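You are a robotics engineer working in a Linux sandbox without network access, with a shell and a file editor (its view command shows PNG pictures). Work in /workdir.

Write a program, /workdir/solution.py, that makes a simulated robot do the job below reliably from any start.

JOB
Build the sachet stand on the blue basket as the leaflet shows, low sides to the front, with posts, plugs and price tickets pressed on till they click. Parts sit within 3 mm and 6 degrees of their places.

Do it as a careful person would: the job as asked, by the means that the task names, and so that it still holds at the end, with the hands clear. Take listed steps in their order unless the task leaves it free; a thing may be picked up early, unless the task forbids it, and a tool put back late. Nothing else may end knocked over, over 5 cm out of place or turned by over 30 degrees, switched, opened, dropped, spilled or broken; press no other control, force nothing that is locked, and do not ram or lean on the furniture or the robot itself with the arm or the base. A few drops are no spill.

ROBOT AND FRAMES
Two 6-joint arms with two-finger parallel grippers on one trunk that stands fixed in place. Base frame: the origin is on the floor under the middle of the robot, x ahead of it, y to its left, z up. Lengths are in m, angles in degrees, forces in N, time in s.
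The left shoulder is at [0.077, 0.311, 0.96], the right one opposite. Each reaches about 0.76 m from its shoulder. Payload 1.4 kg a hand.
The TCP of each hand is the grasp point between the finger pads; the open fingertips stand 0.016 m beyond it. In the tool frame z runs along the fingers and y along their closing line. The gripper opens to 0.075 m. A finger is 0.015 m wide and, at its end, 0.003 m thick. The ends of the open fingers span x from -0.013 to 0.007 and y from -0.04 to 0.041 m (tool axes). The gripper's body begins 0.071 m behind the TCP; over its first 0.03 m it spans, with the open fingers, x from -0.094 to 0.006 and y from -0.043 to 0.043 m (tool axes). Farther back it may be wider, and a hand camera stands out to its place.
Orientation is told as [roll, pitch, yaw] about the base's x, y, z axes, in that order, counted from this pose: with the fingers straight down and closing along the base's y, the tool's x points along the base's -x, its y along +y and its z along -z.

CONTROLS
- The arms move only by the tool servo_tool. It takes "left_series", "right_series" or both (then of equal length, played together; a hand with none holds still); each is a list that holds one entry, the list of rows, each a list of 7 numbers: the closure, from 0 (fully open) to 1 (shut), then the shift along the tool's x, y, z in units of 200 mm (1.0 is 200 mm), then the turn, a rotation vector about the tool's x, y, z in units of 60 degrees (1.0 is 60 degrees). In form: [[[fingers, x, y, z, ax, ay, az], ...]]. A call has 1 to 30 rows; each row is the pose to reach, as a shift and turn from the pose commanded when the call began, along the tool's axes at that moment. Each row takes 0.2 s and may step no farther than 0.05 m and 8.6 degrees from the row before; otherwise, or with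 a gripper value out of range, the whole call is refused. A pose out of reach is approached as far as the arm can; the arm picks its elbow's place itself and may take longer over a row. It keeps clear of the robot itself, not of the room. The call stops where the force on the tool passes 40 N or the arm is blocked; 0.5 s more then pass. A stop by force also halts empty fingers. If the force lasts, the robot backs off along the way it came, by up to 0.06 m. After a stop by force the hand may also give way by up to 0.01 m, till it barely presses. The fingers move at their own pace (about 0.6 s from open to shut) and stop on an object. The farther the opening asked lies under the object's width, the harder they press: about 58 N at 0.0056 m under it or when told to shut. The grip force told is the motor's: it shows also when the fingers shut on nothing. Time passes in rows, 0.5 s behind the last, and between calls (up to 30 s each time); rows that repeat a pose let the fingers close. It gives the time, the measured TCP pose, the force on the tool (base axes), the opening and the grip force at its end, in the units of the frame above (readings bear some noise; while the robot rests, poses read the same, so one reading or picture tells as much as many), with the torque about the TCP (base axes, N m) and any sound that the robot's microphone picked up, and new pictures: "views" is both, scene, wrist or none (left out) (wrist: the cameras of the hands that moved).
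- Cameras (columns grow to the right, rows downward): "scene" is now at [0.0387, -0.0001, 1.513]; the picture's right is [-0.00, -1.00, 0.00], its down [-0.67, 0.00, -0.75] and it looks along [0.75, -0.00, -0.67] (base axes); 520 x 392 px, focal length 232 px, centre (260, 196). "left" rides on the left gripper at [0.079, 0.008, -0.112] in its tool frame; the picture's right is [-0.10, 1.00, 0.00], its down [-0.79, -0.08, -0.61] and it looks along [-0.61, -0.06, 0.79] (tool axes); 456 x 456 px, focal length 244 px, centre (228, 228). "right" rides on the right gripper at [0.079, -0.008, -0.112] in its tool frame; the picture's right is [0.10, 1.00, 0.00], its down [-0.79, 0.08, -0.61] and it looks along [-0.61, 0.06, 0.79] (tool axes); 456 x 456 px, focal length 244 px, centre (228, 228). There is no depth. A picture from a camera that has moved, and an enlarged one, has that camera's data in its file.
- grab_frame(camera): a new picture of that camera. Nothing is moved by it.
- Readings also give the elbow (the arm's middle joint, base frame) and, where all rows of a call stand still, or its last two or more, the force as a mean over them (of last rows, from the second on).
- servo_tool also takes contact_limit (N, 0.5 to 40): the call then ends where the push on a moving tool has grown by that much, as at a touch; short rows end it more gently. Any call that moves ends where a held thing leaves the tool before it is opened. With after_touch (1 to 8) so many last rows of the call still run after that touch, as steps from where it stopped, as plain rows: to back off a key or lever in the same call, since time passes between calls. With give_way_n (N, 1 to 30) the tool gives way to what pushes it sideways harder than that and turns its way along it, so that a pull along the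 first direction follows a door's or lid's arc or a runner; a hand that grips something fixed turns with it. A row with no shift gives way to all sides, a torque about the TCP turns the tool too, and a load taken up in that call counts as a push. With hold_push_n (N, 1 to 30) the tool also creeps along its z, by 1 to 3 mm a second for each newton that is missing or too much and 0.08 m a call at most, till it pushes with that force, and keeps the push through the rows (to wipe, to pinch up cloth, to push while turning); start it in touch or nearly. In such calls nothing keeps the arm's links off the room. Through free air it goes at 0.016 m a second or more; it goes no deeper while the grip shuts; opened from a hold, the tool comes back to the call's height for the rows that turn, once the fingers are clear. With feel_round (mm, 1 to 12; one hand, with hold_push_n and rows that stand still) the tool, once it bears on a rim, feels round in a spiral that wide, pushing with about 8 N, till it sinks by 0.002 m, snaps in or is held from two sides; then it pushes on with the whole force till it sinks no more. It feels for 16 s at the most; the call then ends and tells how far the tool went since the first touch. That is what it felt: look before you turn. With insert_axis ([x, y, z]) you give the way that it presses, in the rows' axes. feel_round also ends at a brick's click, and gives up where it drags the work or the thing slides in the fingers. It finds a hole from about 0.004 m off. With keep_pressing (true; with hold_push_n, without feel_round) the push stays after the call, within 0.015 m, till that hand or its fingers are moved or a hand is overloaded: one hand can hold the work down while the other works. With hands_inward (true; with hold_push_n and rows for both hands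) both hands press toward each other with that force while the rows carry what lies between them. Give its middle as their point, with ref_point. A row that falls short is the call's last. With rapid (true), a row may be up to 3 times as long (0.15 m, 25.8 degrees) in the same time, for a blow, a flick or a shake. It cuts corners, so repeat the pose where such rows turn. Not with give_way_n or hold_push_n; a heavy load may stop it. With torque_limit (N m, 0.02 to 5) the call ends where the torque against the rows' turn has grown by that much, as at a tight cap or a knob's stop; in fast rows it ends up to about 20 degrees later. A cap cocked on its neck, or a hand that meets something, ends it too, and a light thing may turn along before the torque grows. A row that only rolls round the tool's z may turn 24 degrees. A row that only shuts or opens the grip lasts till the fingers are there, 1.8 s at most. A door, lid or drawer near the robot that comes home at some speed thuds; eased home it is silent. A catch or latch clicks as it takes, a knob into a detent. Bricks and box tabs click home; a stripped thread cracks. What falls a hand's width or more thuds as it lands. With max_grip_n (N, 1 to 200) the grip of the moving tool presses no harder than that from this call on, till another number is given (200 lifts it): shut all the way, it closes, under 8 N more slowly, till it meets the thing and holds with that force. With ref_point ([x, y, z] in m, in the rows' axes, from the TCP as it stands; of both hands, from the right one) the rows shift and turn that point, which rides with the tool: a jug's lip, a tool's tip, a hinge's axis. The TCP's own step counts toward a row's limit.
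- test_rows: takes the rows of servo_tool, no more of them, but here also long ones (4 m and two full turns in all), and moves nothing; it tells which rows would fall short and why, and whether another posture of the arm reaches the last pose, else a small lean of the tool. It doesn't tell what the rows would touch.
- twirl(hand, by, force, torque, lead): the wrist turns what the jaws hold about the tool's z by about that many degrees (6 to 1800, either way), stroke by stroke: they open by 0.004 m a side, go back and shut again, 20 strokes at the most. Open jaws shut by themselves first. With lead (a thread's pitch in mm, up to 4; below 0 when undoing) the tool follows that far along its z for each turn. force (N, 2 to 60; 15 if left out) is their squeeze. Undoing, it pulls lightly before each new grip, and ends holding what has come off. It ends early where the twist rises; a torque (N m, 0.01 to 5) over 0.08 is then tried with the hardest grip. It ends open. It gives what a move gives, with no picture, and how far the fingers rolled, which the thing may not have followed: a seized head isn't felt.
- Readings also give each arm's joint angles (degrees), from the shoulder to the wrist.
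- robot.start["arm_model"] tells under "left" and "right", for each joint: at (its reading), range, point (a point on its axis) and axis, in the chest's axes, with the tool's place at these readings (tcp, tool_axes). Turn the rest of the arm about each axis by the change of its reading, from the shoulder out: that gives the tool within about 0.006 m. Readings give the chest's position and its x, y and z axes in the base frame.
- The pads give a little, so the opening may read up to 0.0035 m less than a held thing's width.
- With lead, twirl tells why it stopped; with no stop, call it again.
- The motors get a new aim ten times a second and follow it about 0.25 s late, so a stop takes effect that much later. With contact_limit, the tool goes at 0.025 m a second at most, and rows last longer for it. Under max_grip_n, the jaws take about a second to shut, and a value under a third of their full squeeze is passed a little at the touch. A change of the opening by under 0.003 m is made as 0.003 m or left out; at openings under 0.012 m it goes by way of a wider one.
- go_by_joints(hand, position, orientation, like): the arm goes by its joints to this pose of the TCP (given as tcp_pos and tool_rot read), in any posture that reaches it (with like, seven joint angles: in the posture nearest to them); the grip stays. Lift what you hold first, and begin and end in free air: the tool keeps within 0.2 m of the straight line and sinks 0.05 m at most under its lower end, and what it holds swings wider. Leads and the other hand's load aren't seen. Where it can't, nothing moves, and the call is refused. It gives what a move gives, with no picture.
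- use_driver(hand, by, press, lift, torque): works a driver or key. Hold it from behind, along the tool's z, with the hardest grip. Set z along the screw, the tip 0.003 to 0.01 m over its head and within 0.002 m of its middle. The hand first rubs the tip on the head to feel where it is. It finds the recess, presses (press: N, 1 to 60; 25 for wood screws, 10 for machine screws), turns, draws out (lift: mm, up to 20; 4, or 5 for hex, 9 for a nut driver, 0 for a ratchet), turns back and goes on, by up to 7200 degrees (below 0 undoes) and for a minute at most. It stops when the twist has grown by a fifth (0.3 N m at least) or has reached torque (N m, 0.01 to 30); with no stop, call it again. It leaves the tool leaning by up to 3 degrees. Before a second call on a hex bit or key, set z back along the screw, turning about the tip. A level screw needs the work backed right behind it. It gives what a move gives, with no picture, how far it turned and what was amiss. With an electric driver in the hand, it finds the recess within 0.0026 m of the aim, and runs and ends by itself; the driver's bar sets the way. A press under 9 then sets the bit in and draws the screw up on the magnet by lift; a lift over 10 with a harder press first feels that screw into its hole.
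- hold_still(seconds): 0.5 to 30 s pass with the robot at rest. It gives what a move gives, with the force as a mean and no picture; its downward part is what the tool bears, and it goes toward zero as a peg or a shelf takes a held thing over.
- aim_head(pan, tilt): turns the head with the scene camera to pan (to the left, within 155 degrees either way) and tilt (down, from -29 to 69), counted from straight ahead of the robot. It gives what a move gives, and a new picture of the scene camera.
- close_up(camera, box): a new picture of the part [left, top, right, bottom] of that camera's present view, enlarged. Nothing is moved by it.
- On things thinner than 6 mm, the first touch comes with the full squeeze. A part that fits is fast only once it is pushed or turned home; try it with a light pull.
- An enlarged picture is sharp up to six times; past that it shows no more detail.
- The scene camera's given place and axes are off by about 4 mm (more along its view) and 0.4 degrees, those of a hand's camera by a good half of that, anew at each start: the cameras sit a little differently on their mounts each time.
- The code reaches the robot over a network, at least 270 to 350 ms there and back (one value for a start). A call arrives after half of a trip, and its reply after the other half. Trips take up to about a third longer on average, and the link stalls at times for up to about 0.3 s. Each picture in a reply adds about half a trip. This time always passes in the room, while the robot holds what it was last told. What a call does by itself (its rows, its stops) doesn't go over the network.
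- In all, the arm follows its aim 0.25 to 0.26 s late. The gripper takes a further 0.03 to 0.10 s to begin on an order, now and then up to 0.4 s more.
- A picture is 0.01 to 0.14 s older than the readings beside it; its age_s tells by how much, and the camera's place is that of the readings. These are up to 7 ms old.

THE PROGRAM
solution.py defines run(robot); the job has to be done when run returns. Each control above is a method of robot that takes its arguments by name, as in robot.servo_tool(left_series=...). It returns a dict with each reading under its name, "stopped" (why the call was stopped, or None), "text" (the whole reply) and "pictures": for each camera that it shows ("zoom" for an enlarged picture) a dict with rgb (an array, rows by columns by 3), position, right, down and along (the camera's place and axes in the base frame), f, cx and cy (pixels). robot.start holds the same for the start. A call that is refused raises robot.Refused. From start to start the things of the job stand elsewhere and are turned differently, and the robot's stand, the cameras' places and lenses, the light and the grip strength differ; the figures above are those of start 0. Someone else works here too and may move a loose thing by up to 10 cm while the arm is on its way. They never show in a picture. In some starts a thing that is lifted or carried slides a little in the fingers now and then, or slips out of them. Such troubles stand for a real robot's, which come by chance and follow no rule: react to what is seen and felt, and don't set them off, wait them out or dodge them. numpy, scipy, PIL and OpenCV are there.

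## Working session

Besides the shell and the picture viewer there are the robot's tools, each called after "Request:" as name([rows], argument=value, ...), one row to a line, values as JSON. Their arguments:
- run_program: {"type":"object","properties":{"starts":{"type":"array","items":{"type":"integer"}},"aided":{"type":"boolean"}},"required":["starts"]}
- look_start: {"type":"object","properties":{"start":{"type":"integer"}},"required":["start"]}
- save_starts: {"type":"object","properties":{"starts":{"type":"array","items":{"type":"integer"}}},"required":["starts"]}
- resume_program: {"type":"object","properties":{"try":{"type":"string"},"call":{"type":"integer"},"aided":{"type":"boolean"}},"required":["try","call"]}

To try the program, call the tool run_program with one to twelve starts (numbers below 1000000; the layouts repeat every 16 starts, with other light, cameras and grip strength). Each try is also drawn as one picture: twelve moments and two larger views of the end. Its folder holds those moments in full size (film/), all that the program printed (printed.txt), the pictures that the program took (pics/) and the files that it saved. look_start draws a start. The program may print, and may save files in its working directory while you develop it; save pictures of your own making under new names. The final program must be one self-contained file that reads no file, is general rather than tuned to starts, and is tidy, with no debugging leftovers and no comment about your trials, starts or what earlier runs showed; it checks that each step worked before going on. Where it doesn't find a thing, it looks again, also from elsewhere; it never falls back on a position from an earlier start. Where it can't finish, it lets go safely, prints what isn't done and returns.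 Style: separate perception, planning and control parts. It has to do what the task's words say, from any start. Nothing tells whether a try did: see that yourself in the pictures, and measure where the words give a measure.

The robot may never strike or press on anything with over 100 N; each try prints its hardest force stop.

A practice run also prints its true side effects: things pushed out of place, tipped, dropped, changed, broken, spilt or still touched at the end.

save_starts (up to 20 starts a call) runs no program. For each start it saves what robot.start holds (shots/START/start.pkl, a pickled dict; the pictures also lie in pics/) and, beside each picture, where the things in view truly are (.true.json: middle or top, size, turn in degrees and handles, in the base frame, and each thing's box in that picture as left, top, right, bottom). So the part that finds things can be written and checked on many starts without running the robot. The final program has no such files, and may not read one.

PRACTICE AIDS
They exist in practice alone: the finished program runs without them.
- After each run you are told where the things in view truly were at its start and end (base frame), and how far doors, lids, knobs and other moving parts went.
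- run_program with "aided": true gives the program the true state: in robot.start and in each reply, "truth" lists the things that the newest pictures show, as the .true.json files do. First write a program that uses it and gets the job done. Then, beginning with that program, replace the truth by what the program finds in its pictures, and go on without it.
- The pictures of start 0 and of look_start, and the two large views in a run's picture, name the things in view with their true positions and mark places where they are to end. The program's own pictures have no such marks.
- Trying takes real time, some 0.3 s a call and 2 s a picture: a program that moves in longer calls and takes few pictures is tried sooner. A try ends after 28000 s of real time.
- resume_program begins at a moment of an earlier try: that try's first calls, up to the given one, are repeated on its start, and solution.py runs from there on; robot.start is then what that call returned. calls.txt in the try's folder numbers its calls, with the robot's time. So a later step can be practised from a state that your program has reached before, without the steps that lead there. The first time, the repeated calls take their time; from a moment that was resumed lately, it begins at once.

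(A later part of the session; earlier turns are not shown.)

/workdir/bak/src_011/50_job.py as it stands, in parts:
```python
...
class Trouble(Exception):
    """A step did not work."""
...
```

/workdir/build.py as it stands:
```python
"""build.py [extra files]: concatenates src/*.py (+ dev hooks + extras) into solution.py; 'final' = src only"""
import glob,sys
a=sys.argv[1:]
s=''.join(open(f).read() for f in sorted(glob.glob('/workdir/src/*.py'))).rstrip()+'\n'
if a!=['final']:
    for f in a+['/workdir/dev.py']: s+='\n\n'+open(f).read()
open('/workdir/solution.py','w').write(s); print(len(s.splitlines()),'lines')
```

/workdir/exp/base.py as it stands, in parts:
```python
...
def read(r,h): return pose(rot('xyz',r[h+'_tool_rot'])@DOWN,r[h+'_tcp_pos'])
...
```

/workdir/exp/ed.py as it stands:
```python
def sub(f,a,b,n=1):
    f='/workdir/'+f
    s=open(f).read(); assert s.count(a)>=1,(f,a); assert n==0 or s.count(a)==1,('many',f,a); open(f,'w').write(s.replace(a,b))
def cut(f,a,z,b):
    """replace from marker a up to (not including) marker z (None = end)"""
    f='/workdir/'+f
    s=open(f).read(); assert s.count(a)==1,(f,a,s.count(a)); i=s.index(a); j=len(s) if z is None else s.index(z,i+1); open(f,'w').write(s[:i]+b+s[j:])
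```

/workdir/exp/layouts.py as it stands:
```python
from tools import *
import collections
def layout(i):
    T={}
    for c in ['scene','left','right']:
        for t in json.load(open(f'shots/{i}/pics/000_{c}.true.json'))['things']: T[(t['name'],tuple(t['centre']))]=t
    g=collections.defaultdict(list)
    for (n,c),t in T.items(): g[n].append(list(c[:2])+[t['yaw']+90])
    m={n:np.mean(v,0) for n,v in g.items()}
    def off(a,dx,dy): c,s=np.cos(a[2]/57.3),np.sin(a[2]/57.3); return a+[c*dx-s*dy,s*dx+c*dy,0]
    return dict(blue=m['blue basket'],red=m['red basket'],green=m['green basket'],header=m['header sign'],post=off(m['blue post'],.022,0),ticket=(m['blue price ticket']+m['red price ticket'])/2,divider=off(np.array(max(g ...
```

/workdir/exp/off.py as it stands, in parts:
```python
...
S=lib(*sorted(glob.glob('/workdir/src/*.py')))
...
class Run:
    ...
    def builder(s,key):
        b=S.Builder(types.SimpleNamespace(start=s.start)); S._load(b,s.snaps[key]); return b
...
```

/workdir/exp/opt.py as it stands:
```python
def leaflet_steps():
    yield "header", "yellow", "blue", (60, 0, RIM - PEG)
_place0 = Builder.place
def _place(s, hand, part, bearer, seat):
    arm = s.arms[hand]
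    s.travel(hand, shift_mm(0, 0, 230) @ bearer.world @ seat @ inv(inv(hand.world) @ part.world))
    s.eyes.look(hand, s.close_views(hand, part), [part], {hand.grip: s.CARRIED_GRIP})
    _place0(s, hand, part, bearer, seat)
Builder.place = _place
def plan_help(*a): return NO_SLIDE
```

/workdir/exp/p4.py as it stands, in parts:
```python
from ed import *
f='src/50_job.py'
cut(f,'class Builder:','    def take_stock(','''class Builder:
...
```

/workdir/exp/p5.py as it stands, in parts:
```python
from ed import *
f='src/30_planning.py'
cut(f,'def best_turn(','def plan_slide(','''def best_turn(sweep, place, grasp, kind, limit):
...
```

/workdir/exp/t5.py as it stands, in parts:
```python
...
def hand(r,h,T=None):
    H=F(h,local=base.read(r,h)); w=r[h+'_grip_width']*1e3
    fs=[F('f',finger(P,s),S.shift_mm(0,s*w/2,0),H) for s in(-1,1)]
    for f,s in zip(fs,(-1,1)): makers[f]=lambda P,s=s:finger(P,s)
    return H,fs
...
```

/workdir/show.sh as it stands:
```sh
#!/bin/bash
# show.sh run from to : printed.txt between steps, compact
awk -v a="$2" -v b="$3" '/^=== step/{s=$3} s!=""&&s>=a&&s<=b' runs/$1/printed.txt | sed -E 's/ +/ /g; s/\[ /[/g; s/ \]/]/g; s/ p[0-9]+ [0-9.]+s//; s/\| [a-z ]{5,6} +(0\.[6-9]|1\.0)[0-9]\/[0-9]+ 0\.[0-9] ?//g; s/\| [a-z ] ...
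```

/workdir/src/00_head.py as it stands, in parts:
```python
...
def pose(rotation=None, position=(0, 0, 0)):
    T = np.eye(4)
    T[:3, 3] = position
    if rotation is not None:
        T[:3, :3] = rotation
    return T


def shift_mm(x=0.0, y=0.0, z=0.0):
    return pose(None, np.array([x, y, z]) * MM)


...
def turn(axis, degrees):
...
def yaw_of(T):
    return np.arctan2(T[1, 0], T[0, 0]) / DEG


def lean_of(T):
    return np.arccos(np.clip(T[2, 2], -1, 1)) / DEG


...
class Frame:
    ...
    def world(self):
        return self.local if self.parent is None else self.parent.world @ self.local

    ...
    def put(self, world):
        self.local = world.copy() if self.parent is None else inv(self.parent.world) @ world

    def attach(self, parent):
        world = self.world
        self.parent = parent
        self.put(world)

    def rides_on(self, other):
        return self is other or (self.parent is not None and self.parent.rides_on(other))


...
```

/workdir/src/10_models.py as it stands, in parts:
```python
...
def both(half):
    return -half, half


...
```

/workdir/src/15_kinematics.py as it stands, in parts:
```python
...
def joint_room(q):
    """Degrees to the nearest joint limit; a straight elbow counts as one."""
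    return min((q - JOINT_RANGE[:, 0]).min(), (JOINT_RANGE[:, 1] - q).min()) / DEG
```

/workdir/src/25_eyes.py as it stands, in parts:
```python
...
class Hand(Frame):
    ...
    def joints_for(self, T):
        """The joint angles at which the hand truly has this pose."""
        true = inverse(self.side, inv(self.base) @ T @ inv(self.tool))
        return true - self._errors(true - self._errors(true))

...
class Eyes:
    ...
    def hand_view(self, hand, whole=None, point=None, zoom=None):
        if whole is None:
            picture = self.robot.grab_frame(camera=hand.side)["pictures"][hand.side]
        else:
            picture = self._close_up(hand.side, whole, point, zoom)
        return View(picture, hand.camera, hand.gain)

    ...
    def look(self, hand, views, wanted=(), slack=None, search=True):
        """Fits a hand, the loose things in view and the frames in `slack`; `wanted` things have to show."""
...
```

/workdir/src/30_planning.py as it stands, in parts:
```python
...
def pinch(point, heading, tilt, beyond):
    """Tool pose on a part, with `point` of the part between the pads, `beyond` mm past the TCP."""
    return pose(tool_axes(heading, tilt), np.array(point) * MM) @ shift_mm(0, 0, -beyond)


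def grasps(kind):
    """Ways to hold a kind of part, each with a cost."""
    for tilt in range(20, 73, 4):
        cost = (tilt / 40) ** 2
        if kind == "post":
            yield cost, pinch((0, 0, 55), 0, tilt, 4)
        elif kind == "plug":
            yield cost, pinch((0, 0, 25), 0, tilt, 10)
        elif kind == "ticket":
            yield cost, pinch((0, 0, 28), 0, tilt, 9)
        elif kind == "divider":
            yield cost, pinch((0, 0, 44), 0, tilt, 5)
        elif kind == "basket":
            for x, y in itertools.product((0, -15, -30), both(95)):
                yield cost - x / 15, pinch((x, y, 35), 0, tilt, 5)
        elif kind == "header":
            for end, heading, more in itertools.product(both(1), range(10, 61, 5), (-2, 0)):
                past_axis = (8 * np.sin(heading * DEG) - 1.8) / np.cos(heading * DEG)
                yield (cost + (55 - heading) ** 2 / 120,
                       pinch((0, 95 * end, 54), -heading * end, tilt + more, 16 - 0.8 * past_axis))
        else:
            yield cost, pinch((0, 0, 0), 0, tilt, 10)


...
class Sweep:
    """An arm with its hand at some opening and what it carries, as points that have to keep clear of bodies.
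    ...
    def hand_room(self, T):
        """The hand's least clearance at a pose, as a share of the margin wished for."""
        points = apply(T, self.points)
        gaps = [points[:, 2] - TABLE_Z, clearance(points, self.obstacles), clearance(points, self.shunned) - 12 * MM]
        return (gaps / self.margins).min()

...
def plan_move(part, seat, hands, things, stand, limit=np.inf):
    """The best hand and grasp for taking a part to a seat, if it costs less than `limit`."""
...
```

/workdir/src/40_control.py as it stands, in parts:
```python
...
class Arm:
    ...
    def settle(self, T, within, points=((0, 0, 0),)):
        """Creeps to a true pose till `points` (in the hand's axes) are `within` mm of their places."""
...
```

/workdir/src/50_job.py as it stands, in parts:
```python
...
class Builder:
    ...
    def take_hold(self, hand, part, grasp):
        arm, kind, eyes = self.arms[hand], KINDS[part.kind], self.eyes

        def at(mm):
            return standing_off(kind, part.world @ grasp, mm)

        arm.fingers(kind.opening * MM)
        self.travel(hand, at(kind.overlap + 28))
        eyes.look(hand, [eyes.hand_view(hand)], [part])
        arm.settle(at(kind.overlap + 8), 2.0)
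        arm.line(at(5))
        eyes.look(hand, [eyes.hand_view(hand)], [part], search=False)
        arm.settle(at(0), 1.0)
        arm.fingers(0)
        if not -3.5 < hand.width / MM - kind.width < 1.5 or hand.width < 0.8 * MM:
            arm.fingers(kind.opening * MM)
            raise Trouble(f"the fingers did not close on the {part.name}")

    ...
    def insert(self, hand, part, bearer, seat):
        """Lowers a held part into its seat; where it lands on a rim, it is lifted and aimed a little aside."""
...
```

```bash
cd /workdir; for s in 0 16 32 48 14 3 13 6; do echo "-- $s"; grep -E "hold|width|again|!!" runs/018_start$s/printed.txt | cut -c1-150; grep -oE "grip \[[^|]*" runs/018_start$s/printed.txt | head -4 | tr -s ' ' | tr '\n' ';'; echo; done; echo 015; grep -E "hold|width|again|!!" runs/015_start0/printed.txt | cut -c1-180; grep -oE "grip \[[^|]*" runs/015_start0/printed.txt | tail -2
```

```text
-- 0
   hold left yellow header tilt 70 hd -25 [-12. 101.  59.] q [-18.  82.  37. -10.   7.   0.]
   width 0.0145
grip [-1.4 -0.3 -0.1][ 0. -0. -0.2] 0.78/41;grip [-1.5 -0.3 1.2][-1.4 1.9 -1. ] 0.90/211;grip [ 0.8 0.1 -2.3][-0.7 0.6 -0.2] 0.89/245;grip [ 1. -0.3 -1.1][-0.5 -1.1 0.3] 0.87/121;
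-- 16
   hold left yellow header tilt 72 hd -25 [-13. 101.  59.] q [-18.  80.  41. -16.   7.  -0.]
   width 0.0143
grip [ 0.2 -0.2 -0.1][ 0.3 0.4 -0. ] 0.89/55;grip [-1.1 -0.1 1.1][-0.5 1.8 -0.9] 0.90/204;grip [ 0.5 0.2 -2.1][-0.5 0.7 -0.2] 0.88/244;grip [ 0.4 -0.2 -0.2][-0.2 -0.9 0.4] 0.87/124;
-- 32
   hold left yellow header tilt 70 hd -25 [-12. 101.  59.] q [-18.  81.  39. -12.   6.   1.]
   width 0.0142
grip [-2. -0.6 -0.4][-0. 1.5 -0.3] 0.89/62;grip [-1.4 -0.2 2.6][-1.1 1.1 -1.3] 0.93/203;grip [ 0.5 0.3 -2.2][-0.5 0.9 -0.3] 0.91/237;grip [ 0.9 -0.3 -1.1][-0.4 -0.7 0.2] 0.86/117;
-- 48
   hold left yellow header tilt 70 hd -25 [-12. 101.  59.] q [-18.  81.  39. -12.   7.   1.]
   width 0.0144
grip [-2.2 -0.4 0.1][-0.3 0.6 -0.4] 0.83/60;grip [-1.6 0. 1.1][-0.4 2.6 -1. ] 0.91/205;grip [ 0.6 0.2 -1.5][-0.4 0.5 -0.2] 0.89/239;grip [ 0.8 -0.3 -0.7][-0.4 -1.3 0.5] 0.84/122;
-- 14
   hold right yellow header tilt 70 hd 20 [ -13. -100.   59.] q [11. 82. 39. -6. -9. -4.]
   width 0.0141
grip [ 0.1 0.2 -0.9][-0.8 -0.2 0.1] 0.84/38;grip [-0.8 0.6 1.1][ 1.1 -0. -0.4] 0.86/250;grip [-1. -0.1 -0.7][0.3 2. 0.5] 0.84/262;grip [-0.4 -0.1 -0.2][-0. 1.4 0.2] 0.82/123;
-- 3
   hold right yellow header tilt 64 hd 25 [ -12. -101.   60.] q [  3.  77.  40.   1. -26. -16.]
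   width 0.0145
grip [-0.3 0.3 0.3][0.8 0.5 0.6] 0.91/45;grip [-1.1 0. 2.2][-0.6 2.2 0.8] 0.90/234;grip [ 0.8 -0.1 -2.1][0.5 0.6 0.2] 0.92/256;grip [ 1.5 0.3 -1.7][ 0.7 -1.3 -0.4] 0.89/118;
-- 13
   hold left yellow header tilt 70 hd -30 [-11. 102.  59.] q [-20.  82.  36. -10.   8.   4.]
   width 0.0146
grip [-0.3 -0.2 0.2][ 0.2 0.5 -0.2] 0.81/27;grip [ 1. -0.6 -0. ][-0.5 -2.5 1.5] 0.86/204;grip [ 0.7 -0.1 -0.9][-0.3 0.1 -0.2] 0.83/242;grip [ 0.5 0. -2.3][-0.6 1.4 -0.9] 0.85/151;
-- 6
   hold right yellow header tilt 64 hd 15 [-14. -99.  61.] q [12. 73. 52. -7. -4. -2.]
   width 0.0143
grip [-0.9 0.4 -0.6][0.9 1.1 0.9] 0.88/69;grip [-0.2 0.4 1. ][-0.5 -0.4 -0.5] 0.88/214;grip [ 1.1 -0.1 -1.7][ 0.2 -0.6 -0.2] 0.84/245;grip [ 0.3 -0.2 -1.7][0.8 2.2 1. ] 0.87/119;
015
   hold left blue ticket tilt 36 hd 0 [-5.  0. 35.] q [-48.  64.  55.  31. -23. -38.]
   width 0.037
   !! call 56  ['heard: snap']
   hold left yellow header tilt 70 hd -25 [-12. 101.  59.] q [-18.  79.  42. -14.   6.  -1.]
   width 0.0145
   !! call 75 stopped in row 9 (left hand): the held thing left the tool; the commanded pose is now the measured one ['stopped in row 9 (left hand): the held thing left the tool; t
stopped in row 9 (left hand): the held thing left the tool; the commanded pose is now the measured one; looking again
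grip [-0.   0.  -0.1][-0.   0.1  0. ] 1.00/16
grip [-2.1 -0.3 -0.1][ 0.  -0.4 -0.2] 0.78/51
```

```bash
cd /workdir && cat > /tmp/t.py <<'EOF'
import pickle
for run,a,b in (('015_start0',68,76),('016_start0',0,40),('017_start0',0,40)):
    st,log=pickle.load(open(f'/workdir/runs/{run}/log.pkl','rb')) if __import__('os').path.exists(f'/workdir/runs/{run}/log.pkl') else (None,None)
    print(run)
    if log is None: print(open(f'/workdir/runs/{run}/printed.txt').read()[:2500]); continue
    for n,(name,kw,r) in list(enumerate(log))[a:b]:
        if 'time' in r: print(n+1,name,r['time'],r['left_tcp_pos'],r['left_grip_width'],r['left_grasp_force'],len(kw.get('left_series',[[]])[0]),(r['stopped'] or '')[:40],r.get('heard'))
EOF
./py /tmp/t.py
```

```text
015_start0
69 servo_tool 213.7 [0.753, 0.0514, 0.822] 0.028 0.0 12  None
70 servo_tool 215.6 [0.753, 0.053, 0.8177] 0.028 0.1 5  None
71 servo_tool 217.0 [0.7535, 0.0526, 0.8183] 0.0145 57.4 2  None
73 servo_tool 220.2 [0.7535, 0.052, 0.8257] 0.0145 58.0 8  None
74 servo_tool 222.2 [0.7522, 0.055, 0.8312] 0.015 58.2 6  None
75 servo_tool 225.0 [0.7565, 0.0553, 0.8664] 0.0 44.3 9 stopped in row 9 (left hand): the held t None
76 go_by_joints 226.6 [0.7559, 0.0551, 0.8638] 0.0 44.1 0  None
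016_start0
220.0 [0.7536, 0.0524, 0.8256] 0.0145 None [{'name': 'header sign', 'centre': [0.769, -0.045, 0.787], 'size': [0.206, 0.016, 0.066], 'yaw': -90.0, 'tilt': 1, 'foot_top_z': [0.754, 0.82]}]
222.7 [0.7533, 0.0546, 0.8346] 0.015 None [{'name': 'header sign', 'centre': [0.769, -0.045, 0.796], 'size': [0.206, 0.016, 0.066], 'yaw': -90.0, 'tilt': 1, 'foot_top_z': [0.762, 0.829]}]
224.6 [0.754, 0.0555, 0.8442] 0.015 None [{'name': 'header sign', 'centre': [0.77, -0.045, 0.806], 'size': [0.206, 0.016, 0.066], 'yaw': -90.0, 'tilt': 1, 'foot_top_z': [0.772, 0.839]}]
226.5 [0.7542, 0.0544, 0.8536] 0.015 None [{'name': 'header sign', 'centre': [0.77, -0.045, 0.813], 'size': [0.206, 0.016, 0.066], 'yaw': -90.0, 'tilt': 1, 'foot_top_z': [0.78, 0.847]}]
229.0 [0.7546, 0.0545, 0.8632] 0.015 None [{'name': 'header sign', 'centre': [0.771, -0.046, 0.824], 'size': [0.206, 0.016, 0.066], 'yaw': -90.0, 'tilt': 0, 'foot_top_z': [0.79, 0.857]}]

017_start0
220.0 0.0145  [([15.0, -97.0, -39.0], -90.0, 1)]
222.2 0.015  [([16.0, -100.0, -39.0], -90.0, 1)]
223.6 0.015  [([16.0, -99.0, -39.0], -90.0, 0)]
225.0 0.015  [([17.0, -100.0, -39.0], -90.0, 0)]
227.0 0.015  [([16.0, -101.0, -40.0], -90.0, 0)]
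229.1 0.0 stopped in row 4 (left hand): the held thing left the tool; the commanded pose is now the measured one [([58.0, -111.0, -136.0], -90.0, 111)]
231.4 0.0  [([46.0, -109.0, -114.0], -90.0, 111)]
233.6 0.0  [([58.0, -110.0, -124.0], -90.0, 111)]
235.8 0.0  [([46.0, -109.0, -114.0], -90.0, 111)]
238.0 0.0  [([58.0, -110.0, -125.0], -90.0, 111)]
240.3 0.0  [([46.0, -108.0, -113.0], -90.0, 111)]
242.5 0.0  [([61.0, -111.0, -121.0], -90.0, 111)]
244.7 0.0  [([45.0, -109.0, -114.0], -90.0, 111)]
246.9 0.0  [([58.0, -110.0, -125.0], -90.0, 111)]
249.2 0.0  [([47.0, -109.0, -112.0], -90.0, 111)]
251.4 0.0  [([57.0, -110.0, -125.0], -90.0, 111)]
253.6 0.0  [([46.0, -108.0, -116.0], -90.0, 111)]
255.0 0.0  [([60.0, -110.0, -123.0], -90.0, 111)]
256.5 0.0  [([47.0, -108.0, -115.0], -90.0, 111)]
257.9 0.0  [([59.0, -110.0, -121.0], -90.0, 111)]
259.3 0.0  [([47.0, -108.0, -115.0], -90.0, 111)]
260.7 0.0  [([62.0, -112.0, -117.0], -90.0, 111)]
262.1 0.0  [([47.0, -109.0, -113.0], -90.0, 111)]
263.6 0.0  [([59.0, -110.0, -123.0], -90.0, 111)]
265.1 0.0  [([45.0, -109.0, -115.0], -90.0, 111)]
266.6 0.0  [([58.0, -110.0, -123.0], -90.0, 111)]
268.0 0.0  [([47.0, -109.0, -112.0], -90.0, 111)]
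269.4 0.0  [([58.0, -111.0, -126.0], -90.0, 111)]
270.8 0.0  [([46.0, -109.0, -117.0], -90.0, 111)]
```

```bash
cd /workdir; cat > exp/t45.py <<'EOF'
from off import *
R=Run('015_start12'); print([k for k in R.snaps if k.startswith('step')])
b=R.builder('step1'); B=b.bench; hd=[t for t in B.things if t.kind=='header'][0]; h=b.hands[1]
print(hd.world[:3,3],h.state[12:18]*[1e3,1e3,1e3,57,57,57],h.state[:6]*57.3,h.state[18:21]*1e3)
others=[t for t in B.things if t is not hd]; sw=S.Sweep(h,.028,others); seat=B.stand.world@S.shift_mm(60,0,31)
for z in (54,58):
  for heading in (0,5,10,15,20,25):
    o=[]
    for tilt in (62,66,70,72,74,76):
        past=(8*np.sin(heading*S.DEG)-1.8)/np.cos(heading*S.DEG)
        g=S.pinch((0,-95,z),heading,tilt,16-0.8*past)
        o.append('%3.0f %4.1f %4.1f'%(h.joints_for(hd.world@g)[2]/S.DEG,sw.hand_room(hd.world@g),sw.hand_room(seat@g)))
    print(z,'h%2d'%heading,' | '.join(o))
EOF
./py exp/t45.py
```

```text
['step0', 'step1']
[ 0.78 -0.07  0.75] [-8.4  -2.59 -1.51  0.18 -0.72  0.01] [ 0.75 -1.56  0.39 -2.61 -0.04 -3.86] [ 0.07 -0.2   0.19]
54 h 0  13  1.9  1.9 |  13  1.8  1.4 |  29  1.4  1.2 |  35  0.9  1.1 |  39  0.4  1.0 |  42 -0.1  0.8
54 h 5  13  2.3  1.8 |  13  2.3  1.5 |  28  1.3  1.3 |  34  0.9  1.2 |  38  0.4  1.1 |  41 -0.1  0.9
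54 h10  13  1.5  1.0 |  13  1.5  1.0 |  22  1.3  1.0 |  30  0.8  1.1 |  35  0.4  0.8 |  38 -0.1  0.6
54 h15  13  0.9  0.4 |  13  0.9  0.1 |  13  0.9  0.1 |  22  0.8 -0.0 |  29  0.4 -0.0 |  34 -0.1  0.0
54 h20  13 -0.1  0.3 |  13 -0.1 -0.1 |  13 -0.0 -0.1 |  13 -0.0 -0.1 |  13  0.0 -0.1 |  25 -0.1 -0.1
54 h25  13 -0.1  0.3 |  13 -0.1 -0.0 |  13 -0.1 -0.1 |  13 -0.1 -0.1 |  13 -0.1 -0.1 |  13 -0.1 -0.1
58 h 0  13  1.9  2.1 |  13  1.8  1.4 |  29  1.7  1.2 |  35  1.2  1.1 |  39  0.7  1.0 |  42  0.3  0.8
58 h 5  13  2.3  2.1 |  13  2.3  1.5 |  28  1.7  1.3 |  34  1.2  1.2 |  38  0.7  1.1 |  41  0.3  0.9
58 h10  13  1.5  1.1 |  13  1.5  1.0 |  23  1.6  1.0 |  31  1.2  1.1 |  35  0.7  1.1 |  39  0.2  0.7
58 h15  13  0.9  0.6 |  13  0.9  0.1 |  13  0.9  0.1 |  23  1.0  0.1 |  30  0.7  0.0 |  34  0.2  0.0
58 h20  13  0.0  0.5 |  13 -0.0 -0.1 |  13 -0.1 -0.1 |  13 -0.0 -0.1 |  13  0.0 -0.1 |  25  0.1 -0.1
58 h25  13 -0.0  0.5 |  13 -0.1 -0.0 |  13 -0.1 -0.1 |  13 -0.1 -0.1 |  13 -0.1 -0.1 |  13 -0.1 -0.1
```

```bash
cd /workdir && cat > exp/t46.py <<'EOF'
from off import *
from t14 import desc
def test(run,key):
    R=Run(run); b=R.builder(key); B=b.bench; H=b.hands
    for kind,col,car,at in S.leaflet_steps():
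        c=B.baskets[car]; seat=S.shift_mm(*at)
        ps=sorted([t for t in B.things if t.kind==kind and t.colour==col and not t.rides_on(B.stand)],key=lambda t:t.world[1,3])
        if not ps: continue
        part=ps[0]
        if kind=='header':
            def d(p): return 'NONE' if not p.hand else '%s tilt %d hd %d cost %.1f elbow %.0f'%(p.hand.side,round(180-S.lean_of(p.grasp)),round(S.yaw_of(p.grasp@S.pose(S.turn('y',180)))),p.cost,p.hand.joints_for(part.world@p.grasp)[2]/S.DEG)
            t0=time.time(); p=S.plan_move(part,c.world@seat,H,B.things,B.stand); o=[run,d(p)]
            sl=S.plan_help(part,c,seat,H,B,p.cost)
            if sl.handle:
                k=sl.handle.parent; o+=['slide',np.round((sl.goal-k.world)[:2,3]*1e3),sl.plan.hand.side,'%.1f'%sl.cost]
                k.put(sl.goal); o+=[d(S.plan_move(part,c.world@seat,H,B.things,B.stand))]
            print(*o,'%.0fs'%(time.time()-t0),flush=True); return
        part.attach(c); part.local=seat
for a in sys.argv[1:]: test(*a.split(':'))
EOF
(./py exp/t46.py 015_start12:step1 018_start3:step0 018_start14:step0 &  ./py exp/t46.py 015_start10:step1 018_start13:step0 018_start0:step0; wait); ./show.sh 015_start12 1 1 | cut -c1-160 | grep -v fit | head
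```

```text
015_start12 NONE slide [-15.  20.] left 4.4 right tilt 72 hd 10 cost 28.6 elbow 30 13s
018_start3 right tilt 68 hd 30 cost 11.3 elbow 41 2s
018_start14 NONE slide [-15.  80.] right 3.5 right tilt 70 hd 25 cost 15.8 elbow 35 23s
015_start10 NONE slide [ -30. -100.] left 3.5 left tilt 72 hd -50 cost 16.8 elbow 33 64s
018_start13 NONE slide [-15.  60.] right 3.6 right tilt 70 hd 35 cost 9.6 elbow 40 32s
018_start0 NONE slide [-30.  60.] left 4.6 right tilt 68 hd 35 cost 9.2 elbow 38 35s
=== step 1 yellow header call 59 time 190.3 cpu 60
 hold right blue corner tilt 20 hd 0 [-3 0 9] q [16 55 70 41 -7 -15]
 settle 1 [-1.9 -0.2 -0.9] [-0.4 0.6 0.3]
 settle 4 [-0.7 -0.4 -0.7] [-0.1 0.3 0.1]
 width 0.0211
no hand can take the yellow header; looking again
 survey: missing []
=== step 1 yellow header call 88 time 270.9 cpu 74
no hand can take the yellow header; looking again
 survey: missing []
```

```bash
cd /workdir && cat > /tmp/e1.py <<'EOF'
import sys; sys.path.insert(0,'/workdir/exp')
from ed import *
f='src/30_planning.py'
sub(f,"itertools.product(both(1), range(10, 61, 5), (-2, 0))","itertools.product(both(1), range(5, 61, 5), (0, 2))")
sub(f,"pinch((0, 95 * end, 54)","pinch((0, 95 * end, 58)")
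EOF
./py /tmp/e1.py; echo > exp/opt.py; ./py build.py exp/opt.py; (./py exp/t46.py 015_start12:step1 018_start3:step0 018_start14:step0 &  ./py exp/t46.py 015_start10:step1 ; wait)
```

```text
1813 lines
015_start12 right tilt 74 hd 15 cost 31.6 elbow 30 slide [-45. -20.] left 4.4 left tilt 74 hd -35 cost 23.4 elbow 29 25s
018_start3 right tilt 70 hd 30 cost 10.7 elbow 44 4s
018_start14 NONE slide [-15.  80.] right 3.5 right tilt 72 hd 25 cost 14.4 elbow 39 40s
015_start10 NONE slide [ -15. -140.] left 3.6 right tilt 72 hd -30 cost 13.5 elbow 41 140s
```

```bash
cd /workdir && cat > /tmp/e1.py <<'EOF'
import sys; sys.path.insert(0,'/workdir/exp')
from ed import *
f='src/50_job.py'
sub(f,'''        eyes.look(hand, [eyes.hand_view(hand)], [part])
        arm.settle(at(kind.overlap + 8), 2.0)
''','''        eyes.look(hand, [eyes.hand_view(hand)], [part])
        if joint_room(hand.joints_for(at(0))) < 5:
            raise Trouble(f"the {part.name} is out of the {hand.side} hand's reach")
        arm.settle(at(kind.overlap + 8), 2.0)
''')
EOF
./py /tmp/e1.py; ./py build.py exp/opt.py
```

```text
1815 lines
```

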